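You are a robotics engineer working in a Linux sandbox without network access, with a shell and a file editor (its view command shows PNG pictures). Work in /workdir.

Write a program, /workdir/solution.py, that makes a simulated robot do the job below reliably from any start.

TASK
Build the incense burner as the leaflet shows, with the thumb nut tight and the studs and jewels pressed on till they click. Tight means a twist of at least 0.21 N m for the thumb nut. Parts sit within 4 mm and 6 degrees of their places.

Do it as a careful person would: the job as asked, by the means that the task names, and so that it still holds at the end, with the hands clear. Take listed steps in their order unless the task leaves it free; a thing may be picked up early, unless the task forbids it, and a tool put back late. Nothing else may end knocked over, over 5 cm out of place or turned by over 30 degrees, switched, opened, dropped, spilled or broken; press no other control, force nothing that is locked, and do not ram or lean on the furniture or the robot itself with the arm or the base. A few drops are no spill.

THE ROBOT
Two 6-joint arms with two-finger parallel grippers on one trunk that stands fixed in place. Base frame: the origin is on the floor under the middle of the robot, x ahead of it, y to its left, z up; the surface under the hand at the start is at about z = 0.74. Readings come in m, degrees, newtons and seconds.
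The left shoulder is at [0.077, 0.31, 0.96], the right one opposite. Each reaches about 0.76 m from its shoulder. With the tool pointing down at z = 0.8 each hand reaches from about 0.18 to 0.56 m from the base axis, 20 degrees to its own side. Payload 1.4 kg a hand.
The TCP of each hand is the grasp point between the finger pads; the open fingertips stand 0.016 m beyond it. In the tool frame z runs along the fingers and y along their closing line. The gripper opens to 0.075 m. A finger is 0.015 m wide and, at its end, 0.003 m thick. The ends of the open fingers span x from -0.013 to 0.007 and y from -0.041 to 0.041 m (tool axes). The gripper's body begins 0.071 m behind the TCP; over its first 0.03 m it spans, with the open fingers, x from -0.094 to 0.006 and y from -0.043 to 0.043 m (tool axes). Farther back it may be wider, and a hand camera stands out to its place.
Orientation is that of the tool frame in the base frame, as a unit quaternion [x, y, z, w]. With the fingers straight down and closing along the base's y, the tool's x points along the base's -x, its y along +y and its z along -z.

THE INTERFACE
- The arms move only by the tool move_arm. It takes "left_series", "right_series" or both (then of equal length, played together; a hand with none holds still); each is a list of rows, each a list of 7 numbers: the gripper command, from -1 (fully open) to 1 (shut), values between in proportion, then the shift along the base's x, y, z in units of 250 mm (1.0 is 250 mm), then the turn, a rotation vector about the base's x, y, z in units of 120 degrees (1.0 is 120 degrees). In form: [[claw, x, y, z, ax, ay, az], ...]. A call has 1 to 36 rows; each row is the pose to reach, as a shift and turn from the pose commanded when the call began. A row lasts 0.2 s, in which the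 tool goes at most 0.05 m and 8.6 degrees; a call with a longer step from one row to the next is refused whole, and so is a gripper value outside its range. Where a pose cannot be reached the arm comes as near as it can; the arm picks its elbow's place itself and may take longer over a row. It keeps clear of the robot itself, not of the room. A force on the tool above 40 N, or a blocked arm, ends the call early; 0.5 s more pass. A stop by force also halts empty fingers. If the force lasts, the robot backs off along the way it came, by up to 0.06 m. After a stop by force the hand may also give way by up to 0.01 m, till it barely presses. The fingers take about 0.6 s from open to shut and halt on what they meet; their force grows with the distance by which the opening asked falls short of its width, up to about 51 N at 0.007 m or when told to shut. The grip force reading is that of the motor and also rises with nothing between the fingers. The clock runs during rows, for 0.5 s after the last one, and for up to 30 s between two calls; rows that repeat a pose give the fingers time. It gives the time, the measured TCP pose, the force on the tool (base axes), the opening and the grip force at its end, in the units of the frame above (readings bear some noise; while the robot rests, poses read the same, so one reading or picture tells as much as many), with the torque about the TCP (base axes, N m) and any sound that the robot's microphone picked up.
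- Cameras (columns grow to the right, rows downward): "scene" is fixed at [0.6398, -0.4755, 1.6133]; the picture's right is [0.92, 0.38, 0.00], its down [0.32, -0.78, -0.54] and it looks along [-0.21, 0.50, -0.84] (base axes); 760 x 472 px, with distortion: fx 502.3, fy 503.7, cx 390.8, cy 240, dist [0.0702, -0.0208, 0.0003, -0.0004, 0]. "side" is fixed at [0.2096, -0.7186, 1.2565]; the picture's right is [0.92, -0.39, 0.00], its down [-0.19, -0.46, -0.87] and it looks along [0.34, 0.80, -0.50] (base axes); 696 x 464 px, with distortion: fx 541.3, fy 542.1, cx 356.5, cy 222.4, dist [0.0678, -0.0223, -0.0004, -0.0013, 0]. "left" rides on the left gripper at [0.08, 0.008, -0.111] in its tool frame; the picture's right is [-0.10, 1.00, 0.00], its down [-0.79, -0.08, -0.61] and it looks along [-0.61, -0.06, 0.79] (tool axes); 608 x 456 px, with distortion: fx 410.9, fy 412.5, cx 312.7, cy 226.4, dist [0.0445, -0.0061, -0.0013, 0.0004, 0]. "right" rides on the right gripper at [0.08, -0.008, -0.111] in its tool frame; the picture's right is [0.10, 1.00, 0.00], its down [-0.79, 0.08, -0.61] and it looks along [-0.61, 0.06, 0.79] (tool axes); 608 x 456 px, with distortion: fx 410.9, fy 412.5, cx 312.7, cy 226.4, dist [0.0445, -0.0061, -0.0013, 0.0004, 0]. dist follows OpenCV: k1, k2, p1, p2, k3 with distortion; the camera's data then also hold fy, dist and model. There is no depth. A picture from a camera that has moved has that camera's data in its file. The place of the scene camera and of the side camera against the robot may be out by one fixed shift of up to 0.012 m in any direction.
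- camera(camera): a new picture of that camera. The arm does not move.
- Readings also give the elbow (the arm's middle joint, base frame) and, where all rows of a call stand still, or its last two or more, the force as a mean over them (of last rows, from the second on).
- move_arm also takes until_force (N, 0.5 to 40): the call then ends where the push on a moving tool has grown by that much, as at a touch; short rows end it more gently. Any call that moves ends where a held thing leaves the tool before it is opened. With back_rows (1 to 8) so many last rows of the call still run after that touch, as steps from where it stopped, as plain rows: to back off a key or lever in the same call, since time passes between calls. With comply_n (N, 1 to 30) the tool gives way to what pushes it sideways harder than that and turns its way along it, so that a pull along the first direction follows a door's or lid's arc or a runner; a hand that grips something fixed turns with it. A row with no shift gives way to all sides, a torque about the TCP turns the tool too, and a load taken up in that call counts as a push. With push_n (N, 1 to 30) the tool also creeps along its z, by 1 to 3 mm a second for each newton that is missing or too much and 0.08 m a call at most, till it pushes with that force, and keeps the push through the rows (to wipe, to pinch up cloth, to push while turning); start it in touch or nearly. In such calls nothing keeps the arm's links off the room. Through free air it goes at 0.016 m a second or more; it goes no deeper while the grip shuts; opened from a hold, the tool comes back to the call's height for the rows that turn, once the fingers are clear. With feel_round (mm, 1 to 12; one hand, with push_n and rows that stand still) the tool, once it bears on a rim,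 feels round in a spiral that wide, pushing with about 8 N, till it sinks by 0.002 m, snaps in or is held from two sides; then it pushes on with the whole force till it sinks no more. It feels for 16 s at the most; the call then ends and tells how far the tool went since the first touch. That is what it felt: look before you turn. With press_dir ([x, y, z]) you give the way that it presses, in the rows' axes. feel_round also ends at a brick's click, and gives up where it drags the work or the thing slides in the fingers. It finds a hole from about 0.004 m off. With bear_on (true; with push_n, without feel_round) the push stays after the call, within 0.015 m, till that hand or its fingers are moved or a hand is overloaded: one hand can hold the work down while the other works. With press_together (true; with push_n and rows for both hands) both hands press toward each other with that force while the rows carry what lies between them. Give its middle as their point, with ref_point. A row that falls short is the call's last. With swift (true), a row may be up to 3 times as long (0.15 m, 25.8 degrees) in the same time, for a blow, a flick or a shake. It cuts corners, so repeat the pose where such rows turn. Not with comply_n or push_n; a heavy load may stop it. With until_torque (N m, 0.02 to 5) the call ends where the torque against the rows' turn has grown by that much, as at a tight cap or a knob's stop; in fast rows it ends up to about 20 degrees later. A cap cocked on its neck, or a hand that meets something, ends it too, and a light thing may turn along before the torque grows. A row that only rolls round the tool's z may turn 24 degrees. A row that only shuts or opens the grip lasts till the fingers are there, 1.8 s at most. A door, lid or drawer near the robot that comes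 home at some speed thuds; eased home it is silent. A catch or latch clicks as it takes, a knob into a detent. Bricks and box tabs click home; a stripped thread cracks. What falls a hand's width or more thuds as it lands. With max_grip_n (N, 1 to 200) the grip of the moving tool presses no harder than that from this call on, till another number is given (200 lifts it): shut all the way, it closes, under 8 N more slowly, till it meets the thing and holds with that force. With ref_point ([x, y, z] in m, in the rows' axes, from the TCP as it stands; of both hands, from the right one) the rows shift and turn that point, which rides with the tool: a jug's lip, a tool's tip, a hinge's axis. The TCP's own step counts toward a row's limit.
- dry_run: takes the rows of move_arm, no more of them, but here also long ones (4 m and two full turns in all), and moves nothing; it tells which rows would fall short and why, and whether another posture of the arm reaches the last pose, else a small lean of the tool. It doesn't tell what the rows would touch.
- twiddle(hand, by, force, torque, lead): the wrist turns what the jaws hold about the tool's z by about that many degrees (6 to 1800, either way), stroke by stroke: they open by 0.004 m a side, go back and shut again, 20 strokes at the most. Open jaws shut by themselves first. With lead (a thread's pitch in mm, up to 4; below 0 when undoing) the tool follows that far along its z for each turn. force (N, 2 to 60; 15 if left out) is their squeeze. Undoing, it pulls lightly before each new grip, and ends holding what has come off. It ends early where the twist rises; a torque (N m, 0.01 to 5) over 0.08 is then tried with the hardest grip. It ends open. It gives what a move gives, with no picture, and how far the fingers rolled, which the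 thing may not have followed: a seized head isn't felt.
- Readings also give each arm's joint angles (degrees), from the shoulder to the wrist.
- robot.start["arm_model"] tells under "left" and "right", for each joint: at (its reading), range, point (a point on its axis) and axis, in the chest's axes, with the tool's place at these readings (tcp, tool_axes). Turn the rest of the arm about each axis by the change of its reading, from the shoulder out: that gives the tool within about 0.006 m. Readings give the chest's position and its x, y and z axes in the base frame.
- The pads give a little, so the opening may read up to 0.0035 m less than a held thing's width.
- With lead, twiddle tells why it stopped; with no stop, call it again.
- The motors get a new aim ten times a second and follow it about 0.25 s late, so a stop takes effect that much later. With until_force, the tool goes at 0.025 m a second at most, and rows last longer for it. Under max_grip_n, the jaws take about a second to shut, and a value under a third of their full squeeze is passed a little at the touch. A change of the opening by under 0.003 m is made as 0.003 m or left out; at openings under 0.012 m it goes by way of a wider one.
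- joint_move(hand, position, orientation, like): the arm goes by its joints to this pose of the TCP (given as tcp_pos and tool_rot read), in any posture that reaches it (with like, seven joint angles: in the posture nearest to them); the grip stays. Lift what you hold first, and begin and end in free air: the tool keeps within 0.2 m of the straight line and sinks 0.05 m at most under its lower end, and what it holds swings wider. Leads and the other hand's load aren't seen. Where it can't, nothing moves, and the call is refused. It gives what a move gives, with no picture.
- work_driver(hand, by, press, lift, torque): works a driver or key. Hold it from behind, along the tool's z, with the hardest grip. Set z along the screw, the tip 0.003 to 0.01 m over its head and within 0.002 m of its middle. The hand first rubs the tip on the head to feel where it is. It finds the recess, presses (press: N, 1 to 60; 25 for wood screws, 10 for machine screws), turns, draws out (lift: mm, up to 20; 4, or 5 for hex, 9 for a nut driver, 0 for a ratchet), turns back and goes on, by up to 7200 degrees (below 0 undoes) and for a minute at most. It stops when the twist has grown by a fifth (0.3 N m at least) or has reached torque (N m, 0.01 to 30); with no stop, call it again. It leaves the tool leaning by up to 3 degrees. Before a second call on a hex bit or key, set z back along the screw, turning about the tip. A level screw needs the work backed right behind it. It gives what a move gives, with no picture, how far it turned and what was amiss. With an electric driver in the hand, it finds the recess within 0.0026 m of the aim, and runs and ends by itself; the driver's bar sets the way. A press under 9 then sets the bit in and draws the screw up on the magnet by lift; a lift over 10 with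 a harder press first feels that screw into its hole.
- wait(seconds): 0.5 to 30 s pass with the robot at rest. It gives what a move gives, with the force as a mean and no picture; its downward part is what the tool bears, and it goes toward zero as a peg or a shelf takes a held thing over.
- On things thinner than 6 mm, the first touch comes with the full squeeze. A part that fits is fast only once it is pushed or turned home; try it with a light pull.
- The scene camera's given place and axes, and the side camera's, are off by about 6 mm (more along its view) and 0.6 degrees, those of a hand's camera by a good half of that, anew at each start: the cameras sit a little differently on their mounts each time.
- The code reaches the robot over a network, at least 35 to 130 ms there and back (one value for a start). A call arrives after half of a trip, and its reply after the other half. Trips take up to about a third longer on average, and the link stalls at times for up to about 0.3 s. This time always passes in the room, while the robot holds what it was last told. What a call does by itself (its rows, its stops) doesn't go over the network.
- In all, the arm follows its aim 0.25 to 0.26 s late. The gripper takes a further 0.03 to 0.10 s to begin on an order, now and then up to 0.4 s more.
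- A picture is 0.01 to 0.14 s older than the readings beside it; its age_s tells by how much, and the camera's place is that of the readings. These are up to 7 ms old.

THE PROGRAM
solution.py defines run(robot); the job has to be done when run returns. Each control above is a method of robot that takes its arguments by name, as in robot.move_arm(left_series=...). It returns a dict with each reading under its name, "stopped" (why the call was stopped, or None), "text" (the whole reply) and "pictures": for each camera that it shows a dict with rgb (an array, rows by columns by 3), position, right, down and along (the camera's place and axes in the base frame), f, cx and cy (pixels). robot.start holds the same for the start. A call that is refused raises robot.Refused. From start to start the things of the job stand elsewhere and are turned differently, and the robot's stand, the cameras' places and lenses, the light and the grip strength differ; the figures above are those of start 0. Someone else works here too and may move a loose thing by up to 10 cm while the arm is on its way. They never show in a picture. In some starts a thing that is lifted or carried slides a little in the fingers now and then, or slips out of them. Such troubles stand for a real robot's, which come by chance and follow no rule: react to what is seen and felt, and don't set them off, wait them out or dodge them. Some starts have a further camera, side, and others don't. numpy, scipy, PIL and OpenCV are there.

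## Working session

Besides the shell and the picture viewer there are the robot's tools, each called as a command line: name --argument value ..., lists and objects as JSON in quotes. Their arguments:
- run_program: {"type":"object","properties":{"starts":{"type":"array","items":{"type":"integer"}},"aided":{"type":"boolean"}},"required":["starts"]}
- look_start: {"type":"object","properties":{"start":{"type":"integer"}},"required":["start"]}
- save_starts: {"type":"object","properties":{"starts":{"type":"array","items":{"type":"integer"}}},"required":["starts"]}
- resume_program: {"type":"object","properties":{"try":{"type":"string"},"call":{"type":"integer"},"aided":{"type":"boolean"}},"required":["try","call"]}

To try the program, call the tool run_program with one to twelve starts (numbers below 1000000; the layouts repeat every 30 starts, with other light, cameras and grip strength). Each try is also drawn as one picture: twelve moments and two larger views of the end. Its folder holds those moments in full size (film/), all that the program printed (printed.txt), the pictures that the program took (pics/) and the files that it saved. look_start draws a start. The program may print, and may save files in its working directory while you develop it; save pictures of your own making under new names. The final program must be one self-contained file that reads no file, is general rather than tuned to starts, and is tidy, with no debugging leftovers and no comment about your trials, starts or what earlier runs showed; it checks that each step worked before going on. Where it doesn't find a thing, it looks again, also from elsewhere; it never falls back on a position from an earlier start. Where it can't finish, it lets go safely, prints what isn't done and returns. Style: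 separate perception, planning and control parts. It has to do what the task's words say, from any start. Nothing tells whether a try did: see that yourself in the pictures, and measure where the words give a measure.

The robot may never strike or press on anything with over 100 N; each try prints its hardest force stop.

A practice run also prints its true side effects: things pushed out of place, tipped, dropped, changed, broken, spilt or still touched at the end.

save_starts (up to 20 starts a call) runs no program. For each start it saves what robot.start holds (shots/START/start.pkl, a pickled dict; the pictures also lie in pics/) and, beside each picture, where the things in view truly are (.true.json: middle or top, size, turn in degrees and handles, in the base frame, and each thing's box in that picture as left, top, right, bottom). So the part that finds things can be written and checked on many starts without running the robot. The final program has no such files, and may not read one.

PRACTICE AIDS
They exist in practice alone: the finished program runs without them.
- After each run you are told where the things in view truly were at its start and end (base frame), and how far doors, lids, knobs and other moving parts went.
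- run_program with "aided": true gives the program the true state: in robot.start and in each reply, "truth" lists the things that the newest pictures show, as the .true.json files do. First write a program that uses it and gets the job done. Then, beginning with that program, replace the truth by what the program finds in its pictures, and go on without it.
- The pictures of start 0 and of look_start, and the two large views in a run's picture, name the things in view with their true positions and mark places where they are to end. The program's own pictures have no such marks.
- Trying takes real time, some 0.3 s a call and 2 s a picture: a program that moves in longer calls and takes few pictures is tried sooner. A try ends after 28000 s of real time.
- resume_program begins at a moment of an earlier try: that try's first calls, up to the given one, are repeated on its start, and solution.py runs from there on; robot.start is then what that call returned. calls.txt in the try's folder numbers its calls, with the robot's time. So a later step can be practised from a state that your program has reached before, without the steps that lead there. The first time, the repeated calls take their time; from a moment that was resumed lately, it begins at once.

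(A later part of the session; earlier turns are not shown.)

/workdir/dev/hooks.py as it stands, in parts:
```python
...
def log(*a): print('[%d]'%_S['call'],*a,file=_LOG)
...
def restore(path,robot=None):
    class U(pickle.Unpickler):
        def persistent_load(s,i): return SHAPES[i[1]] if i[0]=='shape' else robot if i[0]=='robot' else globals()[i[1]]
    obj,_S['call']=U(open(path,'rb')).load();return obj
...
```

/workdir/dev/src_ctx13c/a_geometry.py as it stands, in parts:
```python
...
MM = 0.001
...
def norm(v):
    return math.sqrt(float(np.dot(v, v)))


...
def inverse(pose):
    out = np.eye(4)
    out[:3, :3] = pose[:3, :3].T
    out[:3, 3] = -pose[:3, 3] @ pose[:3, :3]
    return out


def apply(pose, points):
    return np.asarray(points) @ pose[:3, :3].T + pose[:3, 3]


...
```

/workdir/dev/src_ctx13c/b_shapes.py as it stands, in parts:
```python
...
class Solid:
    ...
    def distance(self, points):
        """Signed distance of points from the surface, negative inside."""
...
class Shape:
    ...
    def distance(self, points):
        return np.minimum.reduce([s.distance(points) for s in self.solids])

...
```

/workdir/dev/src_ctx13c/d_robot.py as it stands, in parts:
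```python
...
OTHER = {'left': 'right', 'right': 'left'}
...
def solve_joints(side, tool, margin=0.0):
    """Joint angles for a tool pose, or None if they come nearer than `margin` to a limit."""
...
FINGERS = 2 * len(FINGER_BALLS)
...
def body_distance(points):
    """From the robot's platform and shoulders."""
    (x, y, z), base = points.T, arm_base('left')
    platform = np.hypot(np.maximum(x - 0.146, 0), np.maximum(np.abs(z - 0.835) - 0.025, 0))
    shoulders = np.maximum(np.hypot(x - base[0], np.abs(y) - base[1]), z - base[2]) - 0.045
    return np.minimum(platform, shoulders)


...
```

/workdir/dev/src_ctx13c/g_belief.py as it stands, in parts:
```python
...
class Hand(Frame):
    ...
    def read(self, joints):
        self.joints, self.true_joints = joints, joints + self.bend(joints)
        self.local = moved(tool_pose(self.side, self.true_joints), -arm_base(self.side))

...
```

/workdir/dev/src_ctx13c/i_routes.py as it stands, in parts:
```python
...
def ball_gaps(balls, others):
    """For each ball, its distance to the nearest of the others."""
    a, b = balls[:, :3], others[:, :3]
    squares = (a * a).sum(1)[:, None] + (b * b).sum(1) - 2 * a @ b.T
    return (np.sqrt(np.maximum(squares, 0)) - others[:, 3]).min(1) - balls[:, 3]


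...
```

```bash
cd /workdir; sed -n 325,342p runs/054_start308/calls.txt | cut -c1-260; ls runs/054_start308/pics | grep -E "^(32[5-9]|33[0-9])" ; cat dev/v.py | head -50; cat src/d_robot.py
```

```text
325 511.4 s move_arm
326 511.4 s camera
327 513.9 s move_arm
328 515.0 s move_arm
329 519.4 s move_arm
330 520.7 s move_arm
331 520.8 s camera
332 522.9 s move_arm
333 524.4 s move_arm
334 526.4 s move_arm
335 526.4 s camera
336 532.5 s move_arm
337 534.7 s move_arm
338 536.9 s move_arm
339 537.0 s camera
340 545.0 s move_arm
341 548.8 s move_arm
342 548.8 s camera
330_right.json
330_right.png
334_right.json
334_right.png
338_right.json
338_right.png
# usage: v.py cols run:item,item ...   item = CALL (raw picture, rotated upright) | CALL_name (overlay) 
import sys,glob,os,cv2,numpy as np
def raw(run,n):
    d=f'/workdir/runs/{run}';f=glob.glob(f'{d}/raw/{n:04d}_*.jpg')
    if not f:
        calls=[int(l.split()[0]) for l in open(d+'/calls.txt') if 'camera' in l]
        fs=[f for f in sorted(glob.glob(d+'/pics/*.png'),key=lambda f:int(os.path.basename(f).split('_')[0])) if not os.path.basename(f).startswith('000')];f=[fs[calls.index(n)-len(calls)]]
    im=cv2.imread(f[0]);im=(255*(im/255.)**.75).astype(np.uint8)
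    if 'left' in f[0] or 'right' in f[0]: im=im[::-1,::-1].copy()
    s=float(os.environ.get('H',320))/im.shape[0];im=cv2.resize(im,None,fx=s,fy=s,interpolation=cv2.INTER_AREA)
    cv2.putText(im,f'{run} {n}',(3,14),0,.5,(0,255,255),1);return im
ims=[]
for a in sys.argv[2:]:
    run,items=a.split(':');run=os.path.basename(glob.glob(f'/workdir/runs/{run.replace("s","_start")}')[0])
    for it in items.split(','):
        if '_' in it:
            n,name=it.split('_');ims+=[cv2.imread(f) for f in sorted(glob.glob(f'/workdir/runs/{run}/ov/{int(n):04d}_{name}*.jpg'))[:1]]
        else:
            try: ims.append(raw(run,int(it)))
            except Exception as e: print('no',it)
cols=int(sys.argv[1]);h=max(i.shape[0] for i in ims)
rows=[np.hstack([cv2.copyMakeBorder(i,0,h-i.shape[0],0,0,0) for i in ims[k:k+cols]]) for k in range(0,len(ims),cols)];w=max(r.shape[1] for r in rows)
cv2.imwrite('/workdir/dev/v.png',np.vstack([cv2.copyMakeBorder(r,0,0,0,w-r.shape[1],0) for r in rows]))
# =============================================================================
# The robot's model
# =============================================================================

SIDES = {'left': 1, 'right': -1}
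OTHER = {'left': 'right', 'right': 'left'}
FULL_GAP = 75 * MM
PAD = np.array([0, 0, 11]) * MM
ARM_GUARD = 38 * MM  # the robot keeps its arms this far apart, all but the fingers
BODY_GUARD = 18 * MM  # and this far from its body

# Joints: base turn, shoulder, elbow, wrist pitch, wrist yaw, wrist roll.
JOINT_LOW = np.array([-100.0, -60, 22, -88, -80, -118])
JOINT_HIGH = np.array([100.0, 118, 172, 88, 80, 118])
SHOULDER_OUT, UPPER_ARM, WRIST_LINK = 0.02, 0.264, 0.074
FOREARM, FOREARM_KINK = math.hypot(0.245, 0.06), math.atan2(0.06, 0.245)
WRIST_TO_TCP = np.array([0.044, 0.0, 0.1663])
LINK_MASSES = np.array([0.0, 1.2, 0.85, 0.46, 0.35, 0.6])
JOINT_STIFFNESS = np.array([80.0, 80, 80, 10, 10, 10])  # N m per radian of the motors
JOINT_SAG = np.array([0.04, 0.04, 0.06, 0.5, 0.8, 0.5])  # degrees per N m behind the encoders

# What a hand's camera sees of one finger's outline; y counts from the pad.
FINGER_OUTLINE = np.array([(-31.1, 0.8, -13.0), (-5.6, -0.2, 15.0), (5.5, 0.15, 16.3), (6.3, 2.6, 16.7),
                           (6.35, 7.5, -11.3), (6.5, 20.7, -43.4)]) * MM
FINGER_BASE = np.array([(6, 2, -71), (6, 25, -71), (6, 24, -52), (-60, 2, -55), (-60, 24, -58)]) * MM


def arm_base(side):
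    return np.array([0.06, 0.3 * SIDES[side], 0.96])


def joints_from_reading(side, angles):
    sign = -SIDES[side]
    return np.array([sign * angles[0], angles[1], angles[3], angles[4], sign * (90 - angles[5]), sign * angles[6]])


def arm_chain(side, joints):
    """The tool's pose, a point on each joint's axis, and those axes."""
    turn, shoulder, elbow, pitch, yaw, roll = np.radians(joints)
    out = np.array([math.cos(turn), math.sin(turn), 0.0])
    across = np.array([-out[1], out[0], 0.0])

    def slanting(angle):
        return out * math.sin(angle) + UP * math.cos(angle)

    link, link_up = slanting(shoulder + elbow + pitch), slanting(shoulder + elbow + pitch - math.pi / 2)
    points = np.cumsum([arm_base(side), out * SHOULDER_OUT, slanting(shoulder) * UPPER_ARM,
                        slanting(shoulder + elbow - FOREARM_KINK) * FOREARM, link * WRIST_LINK, 0 * UP], 0)
    z, level_y = link * math.cos(yaw) + across * math.sin(yaw), across * math.cos(yaw) - link * math.sin(yaw)
    tool = np.eye(4)
    tool[:3, 0] = level_y * math.sin(roll) - link_up * math.cos(roll)
    tool[:3, 1] = level_y * math.cos(roll) + link_up * math.sin(roll)
    tool[:3, 2] = z
    tool[:3, 3] = points[5] + tool[:3, :3] @ WRIST_TO_TCP
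    return tool, points, np.array([UP, across, across, across, link_up, z])


def tool_pose(side, joints):
    return arm_chain(side, joints)[0]


def arm_jacobian(side, joints):
    tool, points, axes = arm_chain(side, joints)
    return np.concatenate([np.cross(axes, tool[:3, 3] - points), axes], 1).T


def solve_joints(side, tool, margin=0.0):
    """Joint angles for a tool pose, or None if they come nearer than `margin` to a limit."""
    x, y, z = tool[:3, 3] - tool[:3, :3] @ WRIST_TO_TCP - arm_base(side)
    turn = math.atan2(y, x)
    c, s = math.cos(turn), math.sin(turn)
    sideways = tool[1, :3] * c - tool[0, :3] * s
    yaw = math.asin(max(-1.0, min(1.0, sideways[2])))
    roll = math.atan2(sideways[0], sideways[1])
    dip = math.atan2(-tool[2, 2], tool[0, 2] * c + tool[1, 2] * s)
    reach, rise = math.hypot(x, y) - SHOULDER_OUT - WRIST_LINK * math.cos(dip), z + WRIST_LINK * math.sin(dip)
    cosine = (reach ** 2 + rise ** 2 - UPPER_ARM ** 2 - FOREARM ** 2) / (2 * UPPER_ARM * FOREARM)
    if abs(cosine) > 1:
        return None
    bend = math.acos(cosine)
    shoulder = math.atan2(reach, rise) - math.atan2(FOREARM * math.sin(bend), UPPER_ARM + FOREARM * cosine)
    elbow = bend + FOREARM_KINK
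    joints = np.degrees([turn, shoulder, elbow, dip + math.pi / 2 - shoulder - elbow, yaw, roll])
    return joints if joint_margin(joints) >= margin else None


def joint_margin(joints):
    return min((joints - JOINT_LOW).min(), (JOINT_HIGH - joints).min())


def tool_attitude(azimuth, tilt):
    """Fingers down, then swung forward by `tilt`; the camera is behind them, seen along `azimuth`."""
    return turn_z(azimuth) @ turn_y(180 - tilt)


def leaning(side, joints, force):
    """The joints' aim with which the pads, kept where `joints` bring them, push with a force."""
    pad = tool_pose(side, joints)[:3, :3] @ PAD
    torques = arm_jacobian(side, joints).T @ np.concatenate([force, np.cross(pad, force)])
    return joints + np.degrees(torques / JOINT_STIFFNESS) + JOINT_SAG * torques


def gravity_torques(side, joints):
    tool, points, axes = arm_chain(side, joints)
    centres = np.array([points[0], (points[1] + points[2]) / 2, (points[2] + points[3]) / 2, points[4],
                        apply(tool, [-0.044, 0, -0.136]), apply(tool, [-0.024, 0, -0.076])])
    weights = np.outer(LINK_MASSES, -9.81 * UP)
    return np.array([axes[j] @ np.cross(centres[j:] - points[j], weights[j:]).sum(0) for j in range(6)])


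def _finger_balls():
    balls = []
    for z, back in ((14.8, -4.5), (11, -8), (6.5, -12), (1, -16.5), (-6, -22), (-15, -31), (-27, -46), (-43, -66),
                    (-59, -85)):
        radius = np.interp(-z, [-16, 11, 43, 59], [1.3, 3.75, 10.3, 12])
        count = math.ceil((6.4 - radius - back) / (1.3 * radius + 2)) + 1
        balls += [(x, radius, z, radius) for x in np.linspace(6.4 - radius, back, count)]
    return np.array(balls) * MM


# The hand as balls (x, y, z, radius): one finger, then its rail, racks, motor, and camera on its stalk.
FINGER_BALLS = _finger_balls()
FINGERS = 2 * len(FINGER_BALLS)
PALM_BALLS = np.array([(x, y, -87, 17) for x in (-10, -33, -56, -79) for y in (-33, -11, 11, 33)]
                      + [(-72, y, -72, 12) for y in (-14, 0, 14)] + [(-44, 0, z, 35) for z in (-125, -160)]
                      + [(12, 0, -148, 11), (34, 0, -141, 11), (56, 0, -134, 11), (86, 0, -121, 28)]) * MM


def hand_balls(gap, guard=0.0):
    finger = FINGER_BALLS + [0, gap / 2, 0, 0]
    return np.concatenate([finger, finger * [1, -1, 1, 1], PALM_BALLS + [0, 0, 0, guard]])


def link_balls(points, axes):
    """Balls round the elbow, the forearm, the wrist and the motor that stands out from it."""
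    centres = np.concatenate([np.linspace(points[2], points[3], 6), np.linspace(points[3], points[4], 3)[1:],
                              [points[4] + 0.067 * axes[4]]])
    return np.column_stack([centres, np.full(len(centres), 0.045)])


def carried(pose, balls):
    return np.column_stack([apply(pose, balls[:, :3]), balls[:, 3]])


def arm_balls(side, joints, gap):
    tool, points, axes = arm_chain(side, joints)
    return np.concatenate([carried(tool, hand_balls(gap)), link_balls(points, axes)])


def body_distance(points):
    """From the robot's platform and shoulders."""
    (x, y, z), base = points.T, arm_base('left')
    platform = np.hypot(np.maximum(x - 0.146, 0), np.maximum(np.abs(z - 0.835) - 0.025, 0))
    shoulders = np.maximum(np.hypot(x - base[0], np.abs(y) - base[1]), z - base[2]) - 0.045
    return np.minimum(platform, shoulders)


def body_room(side, joints, gap):
    """How much nearer to its own body the robot would let an arm's aim come."""
    balls = arm_balls(side, joints, gap)
    return (body_distance(balls[:, :3]) - balls[:, 3]).min() - BODY_GUARD
```

```bash
cd /workdir; cat dev/xlib.py | head -120; ls runs/054_start308/film
```

```text
Skills.foot_astray=False
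def resume(robot):
    import glob
    for d in sorted(glob.glob('/workdir/runs/*/cp'),reverse=True):
        for f in glob.glob(d+'/*.pkl'):
            if abs(float(f[:-4].split('_t')[-1] if '_t' in os.path.basename(f) else -9)-robot.start['t'])<3:
                try: o=restore(f,robot)
                except Exception: continue
                A=o[0].skills.arms
                if all(norm(A.read[h][:3,3]-robot.start[h+'_tcp_pos'])<.004 for h in SIDES):
                    o[0].world.__dict__.setdefault('last_seen',{});log('resumed',f);A._book(robot.start);return o
    o=restore(glob.glob(LOOSE_CP)[0],robot);A=o[0].skills.arms;o[0].world.__dict__.setdefault('last_seen',{});A._book(robot.start)
    for h in SIDES: A._start_afresh(h);A.gap_asked[h]=A.world.hands[h].gap
    o[0].world.fallen.add('body');return o
LOOSE_CP='/workdir/runs/040_start202/cp/1001*'
def go_on(robot,last=99,first=0):
    LEAFLET[:]=LEAFLET[first:last]
    if robot.start['t']>1:
        job=resume(robot)[0];A=job.skills.arms
        if not hasattr(A,'push'): A.push={s:np.zeros(3) for s in SIDES};A.commanded=dict(A.aim);job.nut_tight=True
    else:
        job=Job(robot);job.skills.survey()
    job.build();return job
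00_0s.png
01_948s.png
02_1002s.png
03_1058s.png
04_1099s.png
05_1127s.png
06_1141s.png
07_1162s.png
08_1183s.png
09_1201s.png
10_1209s.png
11_1214s.png
```

```bash
cd /workdir; H=300 python dev/v.py 3 054s308:323,326,331,335,339,342
```

```text
(no output)
```

View /workdir/dev/v.png

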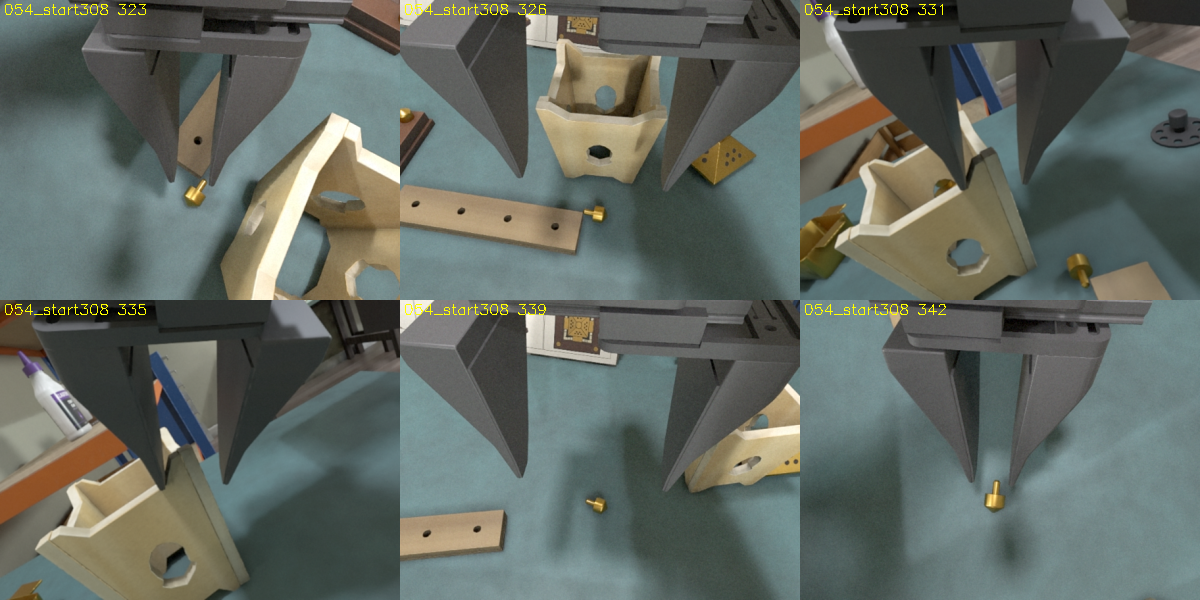

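```bash
cd /workdir; cat dev/t43.py; cat dev/build.sh; cat > dev/t50.py <<'E'
import pickle,sys,numpy as np,glob
exec(''.join(open(f).read() for f in sorted(glob.glob('/workdir/src/*.py'))))
np.set_printoptions(precision=1,suppress=True,linewidth=200)
M=pickle.load(open(f'/workdir/runs/{sys.argv[1]}/moves.pkl','rb'))
print(type(M),len(M))
items=M.items() if isinstance(M,dict) else enumerate(M)
for k,m in list(items)[:2]: print(k,[type(x) for x in m],m[:3],m[5:])
E
python dev/t50.py 054_start308 | cut -c1-600
```

```text
import glob,sys,os
p=sorted(glob.glob(os.path.abspath(sys.argv[1])))[0];os.chdir('/tmp/mock/r')
for f in sorted(glob.glob('/workdir/src/*.py'))+['/workdir/dev/hooks.py']: exec(compile(open(f).read(),f,'exec'))
np.set_printoptions(precision=1,suppress=True)
job=restore(p)[0];w=job.world;P=job.planner
for h in SIDES: print(h,w.hands[h].joints,w.hands[h].pose[:3,3]/MM,P.obstacles(h,other_joints=None).clearance(w.hands[h].joints)/MM,P.obstacles(h,other_joints=None).clearance(PARKED)/MM)
print(job.skills.ways_out.keys(),job.skills.loads)
print([(t.name,(t.middle/MM).round()) for t in w.things if t.middle[1]<-0.05 and t.parent is None],vars(P.room))
o=P.obstacles('right',other_joints=None);s=o.hand.joints
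print(plan_route(o,PARKED))
for way in ways_up(o,s):
    print([ (j.round(),round(o.clearance(j)/MM)) for j in way])
    a=(way or [s])[-1];print('    ',np.array([o.clearance(j)/MM for j in np.linspace(a,PARKED,14)]).round())
#!/bin/sh
cd /workdir && cat src/*.py dev/hooks.py "$@" > solution.py && python -m py_compile solution.py
<class 'list'> 494
0 [<class 'str'>, <class 'numpy.ndarray'>, <class 'numpy.ndarray'>, <class 'numpy.ndarray'>, <class 'numpy.ndarray'>, <class 'int'>, <class 'str'>, <class 'list'>] ('left', array([[-1. ,  0. , -0. ,  0.3],
       [ 0. ,  1. , -0. ,  0.1],
       [ 0. , -0. , -1. ,  1. ],
       [ 0. ,  0. ,  0. ,  1. ]]), array([[-1. ,  0. , -0. ,  0.3],
       [ 0. ,  1. , -0. ,  0.1],
       [ 0. , -0. , -1. ,  1. ],
       [ 0. ,  0. ,  0. ,  1. ]])) (8, 'follow', [0.9, 0.1, 0.4])
1 [<class 'str'>, <class 'numpy.ndarray'>, <class 'numpy.ndarray'>, <class 'numpy.ndarray'>, <class 'numpy.ndarray'>, <class 'int'>, <class 'str'>, <class 'list'>] ('left', array([[-1. ,  0. ,  0. ,  0.2],
       [ 0. ,  1. ,  0. ,  0.3],
       [-0. ,  0. , -1. ,  1. ],
       [ 0. ,  0. ,  0. ,  1. ]]), array([[-1. ,  0. ,  0. ,  0.2],
       [ 0. ,  1. ,  0. ,  0.3],
       [-0. ,  0. , -1. ,  1. ],
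       [ 0. ,  0. ,  0. ,  1. ]])) (2, 'set_gap', [0.9, -0.6, 0.4])
```

```bash
cd /workdir; mkdir -p /tmp/mock/r; cat > dev/t50.py <<'E'
import glob,sys,os,pickle
p=sorted(glob.glob(os.path.abspath(sys.argv[1])))[0];os.chdir('/tmp/mock/r')
for f in sorted(glob.glob('/workdir/src/*.py'))+['/workdir/dev/hooks.py']: exec(compile(open(f).read(),f,'exec'))
np.set_printoptions(precision=1,suppress=True,linewidth=200)
job=restore(p)[0];w=job.world;P=job.planner
M=pickle.load(open(os.path.dirname(os.path.dirname(p))+'/moves.pkl','rb'))
side=sys.argv[2]
cur=job.skills.arms.read[side]
k=min(range(len(M)),key=lambda i: norm(M[i][4]-cur) if M[i][0]==side else 9)
print('k',k)
for m in M[k-int(sys.argv[3]):k+int(sys.argv[4])]:
    s,_,_,aim,read,rows,kind,F=m
    ja,jr=solve_joints(s,aim,-30),solve_joints(s,read,-30)
    print(s[0],kind,rows,'aim',aim[:3,3]/MM,'read',read[:3,3]/MM,'jaim',ja,'dj',None if ja is None or jr is None else jr-ja,F)
    if s==side and jr is not None:
        balls=w.hands[s].balls(jr)
        out=[]
        for t in w.things:
            d=t.shape.distance(apply(inverse(t.pose),balls[:,:3]))-balls[:,3]
            if d.min()<0.03: out.append((t.name,round(d.min()/MM),int(d.argmin())-FINGERS))
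        g=ball_gaps(balls,w.hands[OTHER[s]].balls())
        print('      ',out,'other',round(g.min()/MM),int(g.argmin())-FINGERS,'body',round((body_distance(balls[:,:3])-balls[:,3]).min()/MM))
print([(t.name,(t.middle/MM).round().tolist()) for t in w.things if t.parent is None])
E
python dev/t50.py 'runs/054_start308/cp/0335*' left 8 4 | cut -c1-900
```

```text
Traceback (most recent call last):
  File "/workdir/dev/t50.py", line 9, in <module>
    k=min(range(len(M)),key=lambda i: norm(M[i][4]-cur) if M[i][0]==side else 9)
  File "/workdir/dev/t50.py", line 9, in <lambda>
    k=min(range(len(M)),key=lambda i: norm(M[i][4]-cur) if M[i][0]==side else 9)
                                      ~~~~^^^^^^^^^^^^^
  File "/workdir/src/a_geometry.py", line 32, in norm
    return math.sqrt(float(np.dot(v, v)))
                     ~~~~~^^^^^^^^^^^^^^
TypeError: only length-1 arrays can be converted to Python scalars
```

```bash
cd /workdir; sed -i 's/norm(M\[i\]\[4\]-cur)/np.abs(M[i][4]-cur).sum()/' dev/t50.py; python dev/t50.py 'runs/054_start308/cp/0335*' left 8 4 | cut -c1-900
```

```text
k 225
r set_gap 2 aim [ 315.3 -249.6  861.8] read [ 315.2 -250.9  858.3] jaim [ 11.1  14.6 116.2  50.9  -0.8   3.5] dj [-0.3  0.1  0.7 -1.1  0.2 -0.4] [-0.2, 0.3, -0.6]
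r follow 25 aim [ 339.2 -165.4  803. ] read [ 338.7 -163.   801.3] jaim [ 46.1  28.9 121.4  32.5 -26.  -62.4] dj [ 0.2  0.4 -0.5  0.1  0.4  0.4] [-1.1, 0.3, -0.4]
r follow 23 aim [ 332.7 -164.9  857.2] read [ 332.9 -164.5  853.9] jaim [ 22.9  22.1 106.9  52.   -0.6  26.8] dj [ 0.3  0.4  0.2 -0.6 -0.3 -0.2] [0.0, 0.6, -1.0]
r follow 8 aim [ 219.9 -300.   980.3] read [ 220.5 -298.8  980.8] jaim [  0.  -15.  117.5  77.5   0.    0. ] dj [ 0.5 -0.2 -0.1 -0.1 -0.2  0.6] [0.4, 0.6, 0.1]
l set_gap 2 aim [219.9 300.  980.3] read [218.8 299.  984.9] jaim [  0.  -15.  117.5  77.5   0.    0. ] dj [-0.3 -0.4 -0.8  1.   0.  -0.1] [-0.1, 0.3, -0.2]
       [] other 480 12 body 71
l follow 22 aim [ 339.4 -160.7  797.4] read [ 363.9 -169.5  839.7] jaim [-61.6  53.5  70.5  30.9   0.4  34.9] dj [ 0.8 -3.4 -1.3 -1.3  3.1  0.6] [-1.4, 5.1, 7.2]
       [('body', 0, -93)] other 9 33 body 132
l glide 6 aim [ 310.3 -152.3  751.9] read [ 362.  -170.3  836.8] jaim [-62.8  58.5  70.1  32.7  -3.2  34.2] dj [ 1.5 -7.2 -2.8 -1.3  7.6  1.4] [-4.8, 11.6, 20.4]
       [('body', -3, -92)] other 4 33 body 136
l glide 5 aim [ 289.8 -145.5  719.9] read [ 363.1 -180.1  835.2] jaim [-63.3  62.1  70.2  32.9  -6.6  33.8] dj [ 1.6 -9.8 -3.7 -3.3 11.2  1.7] [-0.9, 8.1, 24.3]
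       [('body', -3, -91)] other 0 33 body 138
l glide 7 aim [ 267.6 -127.4  654.6] read [ 375.5 -229.9  820.4] jaim [-63.   71.8  66.7  33.8 -11.6  34.6] dj [  1.2 -12.7  -6.3 -13.1  11.9   2.8] [-2.4, 9.7, 28.9]
       [('body', 5, -65)] other 1 33 body 149
l follow 22 aim [219.9 300.  980.3] read [251.3 322.7 801.5] jaim [  0.  -15.  117.5  77.5   0.    0. ] dj [ 11.9  41.4   6.1 -26.1 -15.5  39.9] [1.3, -0.1, 2.1]
       [] other 528 12 body 62
l follow 8 aim [219.9 300.  980.3] read [213.9 299.  979. ] jaim [  0.  -15.  117.5  77.5   0.    0. ] dj [ 0.  -1.   1.1  0.3 -0.5  0.4] [-1.4, -0.5, -0.6]
       [] other 480 12 body 66
r follow 8 aim [ 332.6 -164.9  860.9] read [ 332.8 -164.8  864.8] jaim [ 23.   22.  106.2  53.2  -0.7  26.9] dj [ 0.  -0.6 -0.1  0.4 -0.1  0.1] [-0.4, -1.3, 0.4]
[('foot', [374.0, 103.0, 822.0]), ('band', [350.0, 299.0, 745.0]), ('bead', [221.0, 289.0, 756.0]), ('band', [435.0, 383.0, 745.0]), ('washer', [381.0, 459.0, 743.0]), ('grate', [233.0, -249.0, 750.0]), ('jewel', [258.0, 84.0, 746.0]), ('liner', [604.0, -289.0, 758.0]), ('strip', [341.0, -69.0, 746.0]), ('lid', [440.0, -268.0, 767.0]), ('body', [425.0, -159.0, 790.0]), ('capital', [452.0, 250.0, 753.0]), ('jewel', [219.0, 63.0, 746.0]), ('nut', [610.0, 327.0, 747.0]), ('neck', [610.0, 408.0, 752.0]), ('jewel', [248.0, 226.0, 746.0]), ('jewel', [225.0, 404.0, 746.0])]
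```

```bash
cd /workdir; awk -F'[][]' '$2>=321 && $2<=356' runs/054_start278/log.txt | grep -v "foot None" | cut -c1-200 | head -70; H=300 python dev/v.py 4 054s278:$(grep camera runs/054_start278/calls.txt | awk '$1>=322 && $1<=362{printf "%s,",$1}' | sed 's/,$//')
```

```text
[321]     fit left foot n238 sup 0.69 surprise 0.8 [-0.2 -1.5  1.1 -0.4 -0.  -0.3]
[321]     fit left foot n238 sup 0.69 surprise 0.7 [-0.2 -1.5  1.2 -0.4 -0.  -0.3]
[321]     fit left stud n125 sup 0.71 surprise 2.1 [-0.3 -0.4  0.9  0.1  0.1  0. ]
[321] ## DONE stud [ 0.1  0.4  0.7  0.1 -0.1  0. ] clicked cpu 89
[321] ## move stud left cost 10.0 tilt 0 [ 352. -163.  746.] to [319. 520. 750.]
[324]     fit right foot n44 sup 0.82 surprise 1.0 [ 3.2  1.1  0.   0.3 -0.  -0.2]
[324]     fit right stud n158 sup 0.77 surprise 0.9 [ 1.6  1.4 -0.7  0.1 -0.   0.4]
[324]     fit right stud n158 sup 0.77 surprise 0.3 [ 0.2  0.  -0.3  0.1 -0.   0.1]
[326]      gap l 27.8 -> 28.1 0.1
[329]     fit left stud n163 sup 0.72 surprise 1.0 [-0.8 -0.2 -2.5  0.2 -0.  -0.2]
[329]     fit left stud n172 sup 0.71 surprise 0.5 [ 0.1 -0.6 -0.5  0.1 -0.  -0.1]
[330]       nudge l [-5.1  2.7 30.4] -> [-1.7 -0.6 -1.3  0.2  0.  -0.3] F [-0.7, 2.9, 0.2]
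[331]     fit left stud n164 sup 0.66 surprise 1.2 [ 0.8 -0.7 -0.3  0.1 -0.  -0. ]
[331]     fit left stud n164 sup 0.67 surprise 0.8 [ 0.8 -1.5 -1.   0.2 -0.  -0.3]
[332]       nudge l [-5.   0.3  8.7] -> [-2.2 -0.7  4.3  0.3  0.1 -0.3] F [-2.5, 3.4, 1.9]
[333]       nudge l [-2.2 -0.7  4.3] -> [-1.9 -0.7  4.1  0.3  0.2 -0.3] F [-2.5, 3.1, 3.3]
[334]       nudge l [-1.9 -0.7  4.1] -> [-1.7 -0.5  4.1  0.   0.4 -0.2] F [-1.3, 0.5, 5.3]
[335]       nudge l [-1.7 -0.5  4.1] -> [-1.4 -0.4  3.8  0.1  0.3 -0.1] F [-2.0, 0.4, 6.5]
[336]       nudge l [-1.4 -0.4  3.8] -> [-1.3 -0.3  3.6  0.1  0.3 -0.1] F [-3.9, 2.7, 7.7]
[337]      gap l 0.0 -> 12.2 57.9
[338]     fit left stud n129 sup 0.75 surprise 2.4 [ 0.3  1.4 -0.6  2.8 -0.2  0.6]
[340]     fit left stud n128 sup 0.84 surprise 1.2 [-0.2  0.5  0.3  0.8 -0.1  0.1]
[340] ## lay stud left [334. 516. 756.] lie 145
[344]     fit left stud n129 sup 0.85 surprise 1.1 [-0.1 -0.   0.8 -0.1  0.6 -0. ]
[346]     fit left stud n128 sup 0.85 surprise 0.8 [-0.  -0.1  0.6  0.1  0.3  0. ]
[348]     fit left stud n128 sup 0.88 surprise 0.6 [-0.  -0.   0.5  0.   0.2  0. ]
[353]      gap l 23.8 -> 23.6 0.0
[355]     fit left stud n149 sup 0.21 surprise 3.5 [ 8.7 -7.4 -2.5 -4.3  0.2 -3. ]
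[355]     fit left stud n140 sup 0.22 surprise 2.7 [ 8.3 -7.6 -1.2 -7.2  0.9 -5. ]
[355]     fit left body None
[355]     fit left body None
[355]     fit left strip None
[355]     fit left strip None
[355]     fit left lid None
[355]     fit left lid None
[355]     fit left neck None
[355]     fit left neck None
[355]     fit left liner None
[355]     fit left liner None
[355]     fit left capital None
[355]     fit left capital None
[355] ## SETBACK the stud is not where it was
[355] ## search stud
```

View /workdir/dev/v.png

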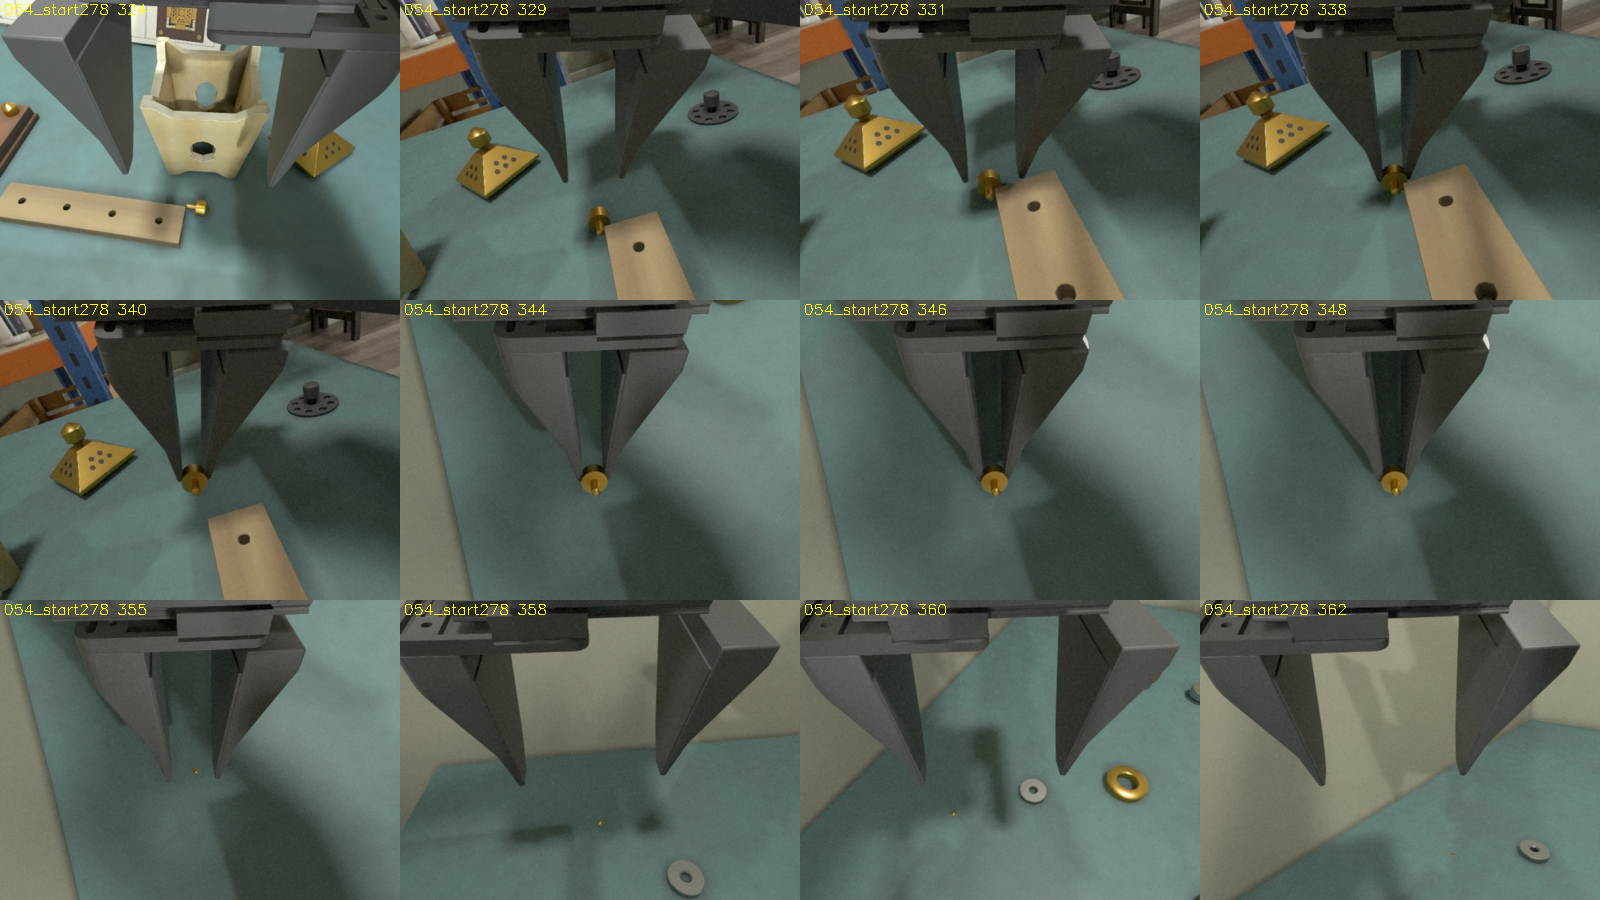

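```bash
cd /workdir; cat > dev/t51.py <<'E'
import glob,re
for f in sorted(glob.glob('runs/0[3-9]*/log.txt')):
    L=open(f).read().splitlines()
    for i,l in enumerate(L):
        if '## lay stud' in l:
            nxt=next((x for x in L[i+1:] if '##' in x),'')
            j=L.index(nxt,i+1) if nxt else len(L)
            gap=[x for x in L[:i] if ' gap ' in x and ' 0.0 ->' in x][-1].split('->')[1].split()[0]
            fits=[x for x in L[i:j] if 'fit' in x and ' stud n' in x]
            k=max(n for n,x in enumerate(L[i:j]) if ' gap ' in x or n==0)
            after=[x for x in L[i+k:j] if ' stud n' in x][:1]
            print(f.split('/')[1],l[:48],'gap',gap,'|',after[0].split('stud')[1][:70] if after else '','|',nxt.split('##')[-1][:36])
E
python dev/t51.py | tail -70
```

```text
035_start187 [67] ## lay stud left [366. 400. 768.] lie 145 gap 3.2 |  n170 sup 0.76 surprise 1.1 [-5.9 -0.4 -0.2  0.2 -0.1  0.1] |  move foot left cost 0.8 tilt 30 [49
035_start189 [46] ## lay stud left [427. 160. 767.] lie 145 gap 3.4 |  n172 sup 0.71 surprise 0.5 [ 0.5  1.  -0.1  0.4 -0.1  0.2] |  move foot left cost 0.4 tilt 25 [53
035_start192 [66] ## lay stud right [ 447. -300.  767.] lie 1 gap 3.3 |  n172 sup 0.74 surprise 1.2 [-0.3 -1.5  0.4  1.5 -0.1  1.1] |  move foot left cost 0.8 tilt 30 [50
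035_start195 [85] ## lay stud left [388. 380. 767.] lie 145 gap 3.3 |  n170 sup 0.80 surprise 0.9 [-0.5 -1.   0.8 -0.8 -0.3 -0.6] |  move foot right cost 0.8 tilt 25 [5
035_start196 [46] ## lay stud left [ 313. -116.  770.] lie 14 gap 3.2 |  n191 sup 0.80 surprise 0.7 [ 0.9  0.8 -0.1 -0.9  0.1 -0.6] |  move foot left cost 0.8 tilt 25 [50
035_start197 [46] ## lay stud right [ 466. -280.  766.] lie 1 gap 3.2 |  n173 sup 0.81 surprise 0.7 [-1.3 -0.1  0.8 -0.  -0.2 -0. ] |  move foot left cost 1.3 tilt 40 [50
035_start198 [303] ## lay stud right [ 389. -359.  767.] lie  gap 3.4 |  n147 sup 0.75 surprise 0.8 [-1.1  1.8  0.1  0.8 -0.1  0.6] |  move stud right cost 4.9 tilt -5 [ 
035_start200 [67] ## lay stud right [ 350. -160.  766.] lie 1 gap 3.2 |  n164 sup 0.69 surprise 0.6 [-1.2  0.7  0.3  0.2  0.   0.1] |  move neck right cost 0.0 tilt -5 [3
036_start197 [47] ## lay stud right [ 465. -280.  766.] lie 1 gap 3.3 |  n173 sup 0.82 surprise 0.8 [-1.4 -0.1  0.6  0.6 -0.2  0.4] |  move foot left cost 1.3 tilt 40 [50
036_start201 [66] ## lay stud right [ 407. -320.  767.] lie 1 gap 3.2 |  n172 sup 0.66 surprise 0.9 [ 0.6 -0.7  0.7 -0.6 -0.1 -0.4] |  move jewel left cost 0.0 tilt 10 [2
036_start204 [46] ## lay stud right [ 388. -400.  766.] lie 1 gap 3.4 |  n166 sup 0.72 surprise 0.7 [-2.7  0.9  0.7 -0.1 -0.2 -0.1] |  move jewel left cost 0.0 tilt 10 [2
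036_start205 [69] ## lay stud left [409. 400. 766.] lie 145 gap 3.1 |  n171 sup 0.73 surprise 1.1 [-0.6 -0.8  1.4 -0.9 -0.3 -0.6] |  move jewel left cost 0.1 tilt 10 [3
036_start206 [85] ## lay stud left [388. 380. 767.] lie 145 gap 3.2 |  n170 sup 0.65 surprise 1.0 [-2.1  0.1  0.3 -0.9 -0.2 -0.6] |  move foot left cost 0.8 tilt 30 [50
036_start207 [69] ## lay stud right [ 388. -320.  766.] lie 1 gap 3.2 |  n167 sup 0.75 surprise 1.0 [-2.1 -1.2  1.   0.9 -0.2  0.6] |  move foot left cost 0.2 tilt 15 [47
036_start208 [93] ## lay stud left [428. 199. 767.] lie 145 gap 3.1 |  n168 sup 0.64 surprise 1.2 [-0.4  0.6  0.3  1.6  0.1  1.1] |  move foot left cost 0.6 tilt 20 [49
036_start209 [88] ## lay stud right [ 451. -340.  768.] lie 1 gap 3.2 |  n147 sup 0.86 surprise 0.8 [-0.1  1.8  0.6 -0.2 -0.1 -0.2] |  move jewel left cost 0.0 tilt 10 [3
036_start210 [51] ## lay stud right [ 386. -440.  767.] lie 1 gap 3.2 |  n171 sup 0.83 surprise 1.5 [-2.9 -0.5  0.8 -1.8 -0.2 -1.2] |  move jewel right cost 0.0 tilt 10 [
040_start201 [66] ## lay stud right [ 409. -320.  767.] lie 1 gap 3.2 |  n170 sup 0.67 surprise 1.1 [ 0.3  0.   0.6 -1.2 -0.1 -0.9] |  move jewel left cost 0.0 tilt 10 [2
040_start212 [68] ## lay stud right [ 386. -399.  765.] lie 1 gap 3.3 |  n173 sup 0.79 surprise 1.5 [-2.5 -1.4  1.2  1.5 -0.3  1.1] |  move stud left cost 2.8 tilt 30 [36
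040_start212 [87] ## lay stud left [331. 496. 769.] lie 145 gap 3.3 |  n171 sup 0.79 surprise 1.3 [ 0.5 -0.7  0.3  1.8  0.2  1.3] |  move foot left cost 0.8 tilt 25 [49
040_start214 [46] ## lay stud left [385. 417. 765.] lie 145 gap 3.2 |  n169 sup 0.83 surprise 1.5 [-0.7  1.5 -0.5 -2.  -0.1 -1.4] |  move foot left cost 0.2 tilt 20 [49
040_start215 [64] ## lay stud left [407. 360. 767.] lie 145 gap 3.4 |  n173 sup 0.77 surprise 0.7 [ 1.   0.7  0.5  0.  -0.1  0. ] |  move foot left cost 0.2 tilt 15 [49
040_start217 [70] ## lay stud left [366. 200. 768.] lie 145 gap 3.3 |  n172 sup 0.74 surprise 1.6 [-0.4  1.7  0.6  2.  -0.   1.4] |  move foot left cost 0.8 tilt 30 [50
040_start218 [184] ## lay stud right [ 409. -377.  759.] lie  gap 12.5 |  n173 sup 0.83 surprise 1.1 [ 0.5  1.5  0.7 -1.   0.3 -0.7] |  move stud right cost 8.8 tilt 0 [ 4
040_start218 [258] ## lay stud left [372. 496. 757.] lie 145 gap 12.1 |  n168 sup 0.44 surprise 1.6 [-2.5  3.1 -3.  -0.7  0.1 -0.5] |  move stud left cost 6.2 tilt -20 [3
040_start219 [46] ## lay stud left [426. 160. 766.] lie 145 gap 3.2 |  n173 sup 0.79 surprise 0.9 [ 0.5 -0.2  0.  -1.2 -0.  -0.8] |  move foot left cost 0.4 tilt 25 [53
040_start221 [92] ## lay stud left [369. 180. 767.] lie 145 gap 3.3 |  n166 sup 0.70 surprise 1.9 [ 4.1 -2.5  1.   1.2 -0.   0.9] |  move stud left cost 0.2 tilt 0 [321
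040_start221 [111] ## lay stud left [426. 440. 766.] lie 145 gap 3.3 |  n170 sup 0.82 surprise 1.0 [ 0.2 -0.5  1.6  0.  -0.4  0. ] |  move foot left cost 0.5 tilt 25 [46
043_start222 [68] ## lay stud right [ 445. -300.  766.] lie 1 gap 3.1 |  n172 sup 0.81 surprise 0.8 [-2.2  0.6  0.5 -0.6 -0.1 -0.5] |  move foot left cost 0.8 tilt 30 [50
043_start225 [93] ## lay stud left [407. 300. 766.] lie 145 gap 3.4 |  n170 sup 0.67 surprise 0.7 [-1.2 -0.2  0.3 -0.8 -0.1 -0.6] |  move foot right cost 0.8 tilt 30 [5
043_start226 [52] ## lay stud left [314. -96. 770.] lie 145 gap 3.2 |  n192 sup 0.75 surprise 1.2 [ 1.3  1.5 -0.7 -1.5 -0.1 -1. ] |  move foot left cost 0.8 tilt 25 [49
043_start227 [49] ## lay stud right [ 466. -280.  766.] lie 1 gap 3.4 |  n172 sup 0.77 surprise 1.6 [-1.   0.   0.3  2.2 -0.1  1.5] |  move jewel right cost 0.0 tilt 10 [
043_start230 [70] ## lay stud right [ 368. -160.  766.] lie 1 gap 3.1 |  n171 sup 0.76 surprise 1.0 [-0.4  1.2  0.1 -1.4 -0.  -1. ] |  move neck right cost 0.0 tilt -5 [3
043_start231 [70] ## lay stud right [ 428. -320.  767.] lie 1 gap 3.4 |  n173 sup 0.70 surprise 1.3 [ 1.2 -0.8  0.5 -1.7 -0.1 -1.2] |  move jewel left cost 0.0 tilt 10 [2
043_start231 [214] ## lay stud right [370. 160. 768.] lie 145 gap 3.4 |  n151 sup 0.68 surprise 0.9 [ 1.1  1.2  1.2 -0.9 -0.4 -0.7] |  move stud right cost 7.4 tilt -5 [3
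043_start231 [470] ## lay stud right [366. 160. 767.] lie 145 gap 3.0 |  n171 sup 0.78 surprise 2.0 [-1.8 -2.2 -6.2 -0.   0.  -0. ] |  move stud right cost 6.4 tilt -5 [3
043_start231 [575] ## lay stud right [372. 158. 768.] lie 145 gap 3.4 |  n147 sup 0.90 surprise 1.6 [-5.1 -0.7  3.7  0.7  0.5  0.5] |  move stud left cost 12.6 tilt 50 [3
046_start245 [47] ## lay stud left [387. 440. 766.] lie 145 gap 3.2 |  n173 sup 0.73 surprise 1.0 [ 0.8  0.1  0.4 -1.  -0.2 -0.7] |  move nut left cost 0.0 tilt 5 [357.
046_start245 [377] ## lay stud right [ 371. -397.  769.] lie  gap 3.4 |  n129 sup 0.89 surprise 2.0 [-0.3 -0.4 -1.   2.6  0.7  1.9] |  move stud right cost 6.3 tilt -5 [ 
046_start245 [450] ## lay stud left [450. -38. 769.] lie 145 gap 3.4 |  n147 sup 0.95 surprise 0.8 [ 0.7  1.3 -0.  -0.9  0.  -0.6] |  move stud right cost 6.4 tilt -5 [4
046_start247 [56] ## lay stud left [367. 400. 767.] lie 145 gap 3.2 |  n172 sup 0.81 surprise 1.3 [-5.7 -0.9  0.8  0.6 -0.3  0.4] |  move jewel left cost 0.3 tilt 10 [3
046_start248 [217] ## lay stud left [424. -55. 759.] lie 145 gap 12.2 |  n102 sup 0.19 surprise 2.7 [ 2.7  6.   0.  -2.8 -0.2 -2. ] |  SETBACK the stud is not where it wa
046_start248 [248] ## lay stud right [ 400. -380.  760.] lie  gap 12.2 |  n162 sup 0.81 surprise 0.8 [ 1.8  0.7 -0.9 -0.6  0.4  0.5] |  move stud right cost 6.9 tilt 25 [ 
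046_start249 [48] ## lay stud left [406. 180. 766.] lie 145 gap 3.4 |  n172 sup 0.72 surprise 0.6 [ 0.1  1.2  0.  -0.7 -0.  -0.5] |  move foot left cost 0.4 tilt 25 [53
046_start250 [553] ## lay stud right [387. 199. 769.] lie 145 gap 3.4 |  n153 sup 0.81 surprise 1.3 [ 1.2  0.6  0.5 -1.8 -0.3 -1.2] |  move stud right cost 6.5 tilt 10 [ 
046_start251 [90] ## lay stud left [363. 158. 767.] lie 145 gap 3.1 |  |  SETBACK the left arm was stopped (s
046_start252 [51] ## lay stud right [ 446. -299.  765.] lie 1 gap 3.4 |  n171 sup 0.75 surprise 1.5 [-0.8  1.   0.7 -2.  -0.1 -1.4] |  move washer left cost 0.1 tilt 0 [3
046_start255 [88] ## lay stud left [387. 400. 766.] lie 145 gap 3.4 |  n171 sup 0.79 surprise 1.9 [-2.  -0.2  1.9  1.9 -0.3  1.4] |  move foot right cost 0.8 tilt 30 [5
046_start256 [47] ## lay stud left [ 313. -157.  769.] lie 14 gap 3.2 |  n171 sup 0.76 surprise 1.8 [-0.1  0.3 -0.3 -2.5  0.3 -1.8] |  move foot left cost 0.8 tilt 30 [50
051_start257 [67] ## lay stud right [ 467. -280.  766.] lie 1 gap 3.5 |  n172 sup 0.81 surprise 0.7 [ 0.4  0.6  0.6 -0.2 -0.3 -0.2] |  move foot left cost 1.3 tilt 40 [50
051_start258 [196] ## lay stud right [ 380. -500.  758.] lie  gap 12.3 |  n161 sup 0.12 surprise 1.8 [-7.8 -0.9 -1.5 -0.9  1.   0.9] |  SETBACK the stud is not where it wa
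051_start258 [229] ## lay stud left [426. 203. 761.] lie 145 gap 12.3 |  n159 sup 0.79 surprise 0.7 [ 1.   1.9  0.2 -0.3  0.1 -0.2] |  move stud left cost 7.4 tilt 0 [420
051_start261 [90] ## lay stud right [369. 160. 767.] lie 145 gap 3.2 |  n163 sup 0.68 surprise 1.1 [ 1.4  0.9  0.8 -1.  -0.  -0.7] |  move foot right cost 0.5 tilt 20 [4
051_start264 [71] ## lay stud right [ 388. -420.  766.] lie 1 gap 3.2 |  n171 sup 0.73 surprise 1.9 [-2.5 -0.3 -0.9  2.6  0.   1.8] |  move foot left cost 0.4 tilt 25 [50
051_start265 [67] ## lay stud left [408. 400. 766.] lie 145 gap 3.3 |  n171 sup 0.72 surprise 0.9 [-0.1 -0.7  1.5 -0.4 -0.3 -0.3] |  move jewel left cost 0.0 tilt 10 [3
051_start265 [320] ## lay stud right [274. -26. 768.] lie 145 gap 3.3 |  n190 sup 0.72 surprise 1.9 [ 2.9  0.7 -0.1  2.4  0.1  1.7] |  move stud left cost 6.8 tilt -40 [2
051_start266 [71] ## lay stud left [387. 360. 766.] lie 145 gap 3.4 |  n170 sup 0.76 surprise 0.5 [-0.4 -1.2  0.1  0.4 -0.1  0.3] |  move foot left cost 0.8 tilt 30 [50
051_start267 [89] ## lay stud right [ 448. -400.  767.] lie 1 gap 3.2 |  n172 sup 0.83 surprise 0.6 [-0.8  0.3 -0.5  0.2 -0.1  0.1] |  move foot left cost 0.2 tilt 15 [48
051_start268 [94] ## lay stud left [349. 460. 767.] lie 145 gap 3.3 |  n167 sup 0.63 surprise 1.3 [-1.5 -0.7  1.3 -1.5 -0.1 -1. ] |  move foot left cost 1.1 tilt 25 [49
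054_start269 [113] ## lay stud right [ 470. -340.  768.] lie  gap 3.2 |  n147 sup 0.85 surprise 0.9 [-0.8  0.8  0.5 -0.8 -0.2 -0.6] |  move foot right cost 0.3 tilt 15 [4
054_start270 [47] ## lay stud right [ 385. -440.  765.] lie 1 gap 3.3 |  n167 sup 0.82 surprise 1.7 [-4.7  0.6  1.6 -1.6 -0.3 -1.1] |  move jewel right cost 0.0 tilt 10 [
054_start272 [70] ## lay stud right [ 386. -399.  765.] lie 1 gap 3.5 |  n172 sup 0.82 surprise 2.6 [-2.9  0.3  1.9 -3.4 -0.1 -2.4] |  move stud right cost 2.2 tilt -5 [3
054_start272 [91] ## lay stud right [409. 180. 767.] lie 145 gap 3.2 |  n167 sup 0.71 surprise 0.7 [-2.8  0.4  0.1  0.3 -0.   0.2] |  move foot left cost 0.7 tilt 25 [49
054_start272 [347] ## lay stud left [405. 240. 758.] lie 145 gap 12.3 |  n164 sup 0.78 surprise 1.5 [-0.7 -1.6  0.6  1.9  0.1  1.3] |  move stud left cost 4.7 tilt -5 [40
054_start274 [51] ## lay stud left [386. 419. 766.] lie 145 gap 3.4 |  n168 sup 0.81 surprise 1.8 [-2.5  0.5 -0.2  2.4 -0.1  1.7] |  move foot left cost 0.3 tilt 15 [49
054_start275 [66] ## lay stud left [386. 420. 766.] lie 145 gap 3.2 |  n172 sup 0.76 surprise 1.0 [ 2.1  2.1  0.8 -0.4 -0.2 -0.3] |  move foot left cost 0.2 tilt 15 [49
054_start278 [241] ## lay stud right [ 406. -374.  759.] lie  gap 12.2 |  n170 sup 0.48 surprise 2.0 [ 4.5 -5.5 -1.3  1.3  0.   0.9] |  move stud right cost 5.8 tilt -15 [
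054_start278 [340] ## lay stud left [334. 516. 756.] lie 145 gap 12.2 |  n149 sup 0.21 surprise 3.5 [ 8.7 -7.4 -2.5 -4.3  0.2 -3. ] |  SETBACK the stud is not where it wa
054_start287 [51] ## lay stud right [ 466. -280.  766.] lie 1 gap 3.1 |  n173 sup 0.80 surprise 0.9 [-1.4  1.1  0.5  0.9 -0.2  0.6] |  move jewel right cost 0.0 tilt 10 [
054_start308 [245] ## lay stud left [364. 380. 758.] lie 145 gap 12.3 |  n171 sup 0.69 surprise 1.3 [ 0.1 -0.1  1.4 -1.3  0.2 -0.9] |  move stud left cost 5.4 tilt -10 [3
```

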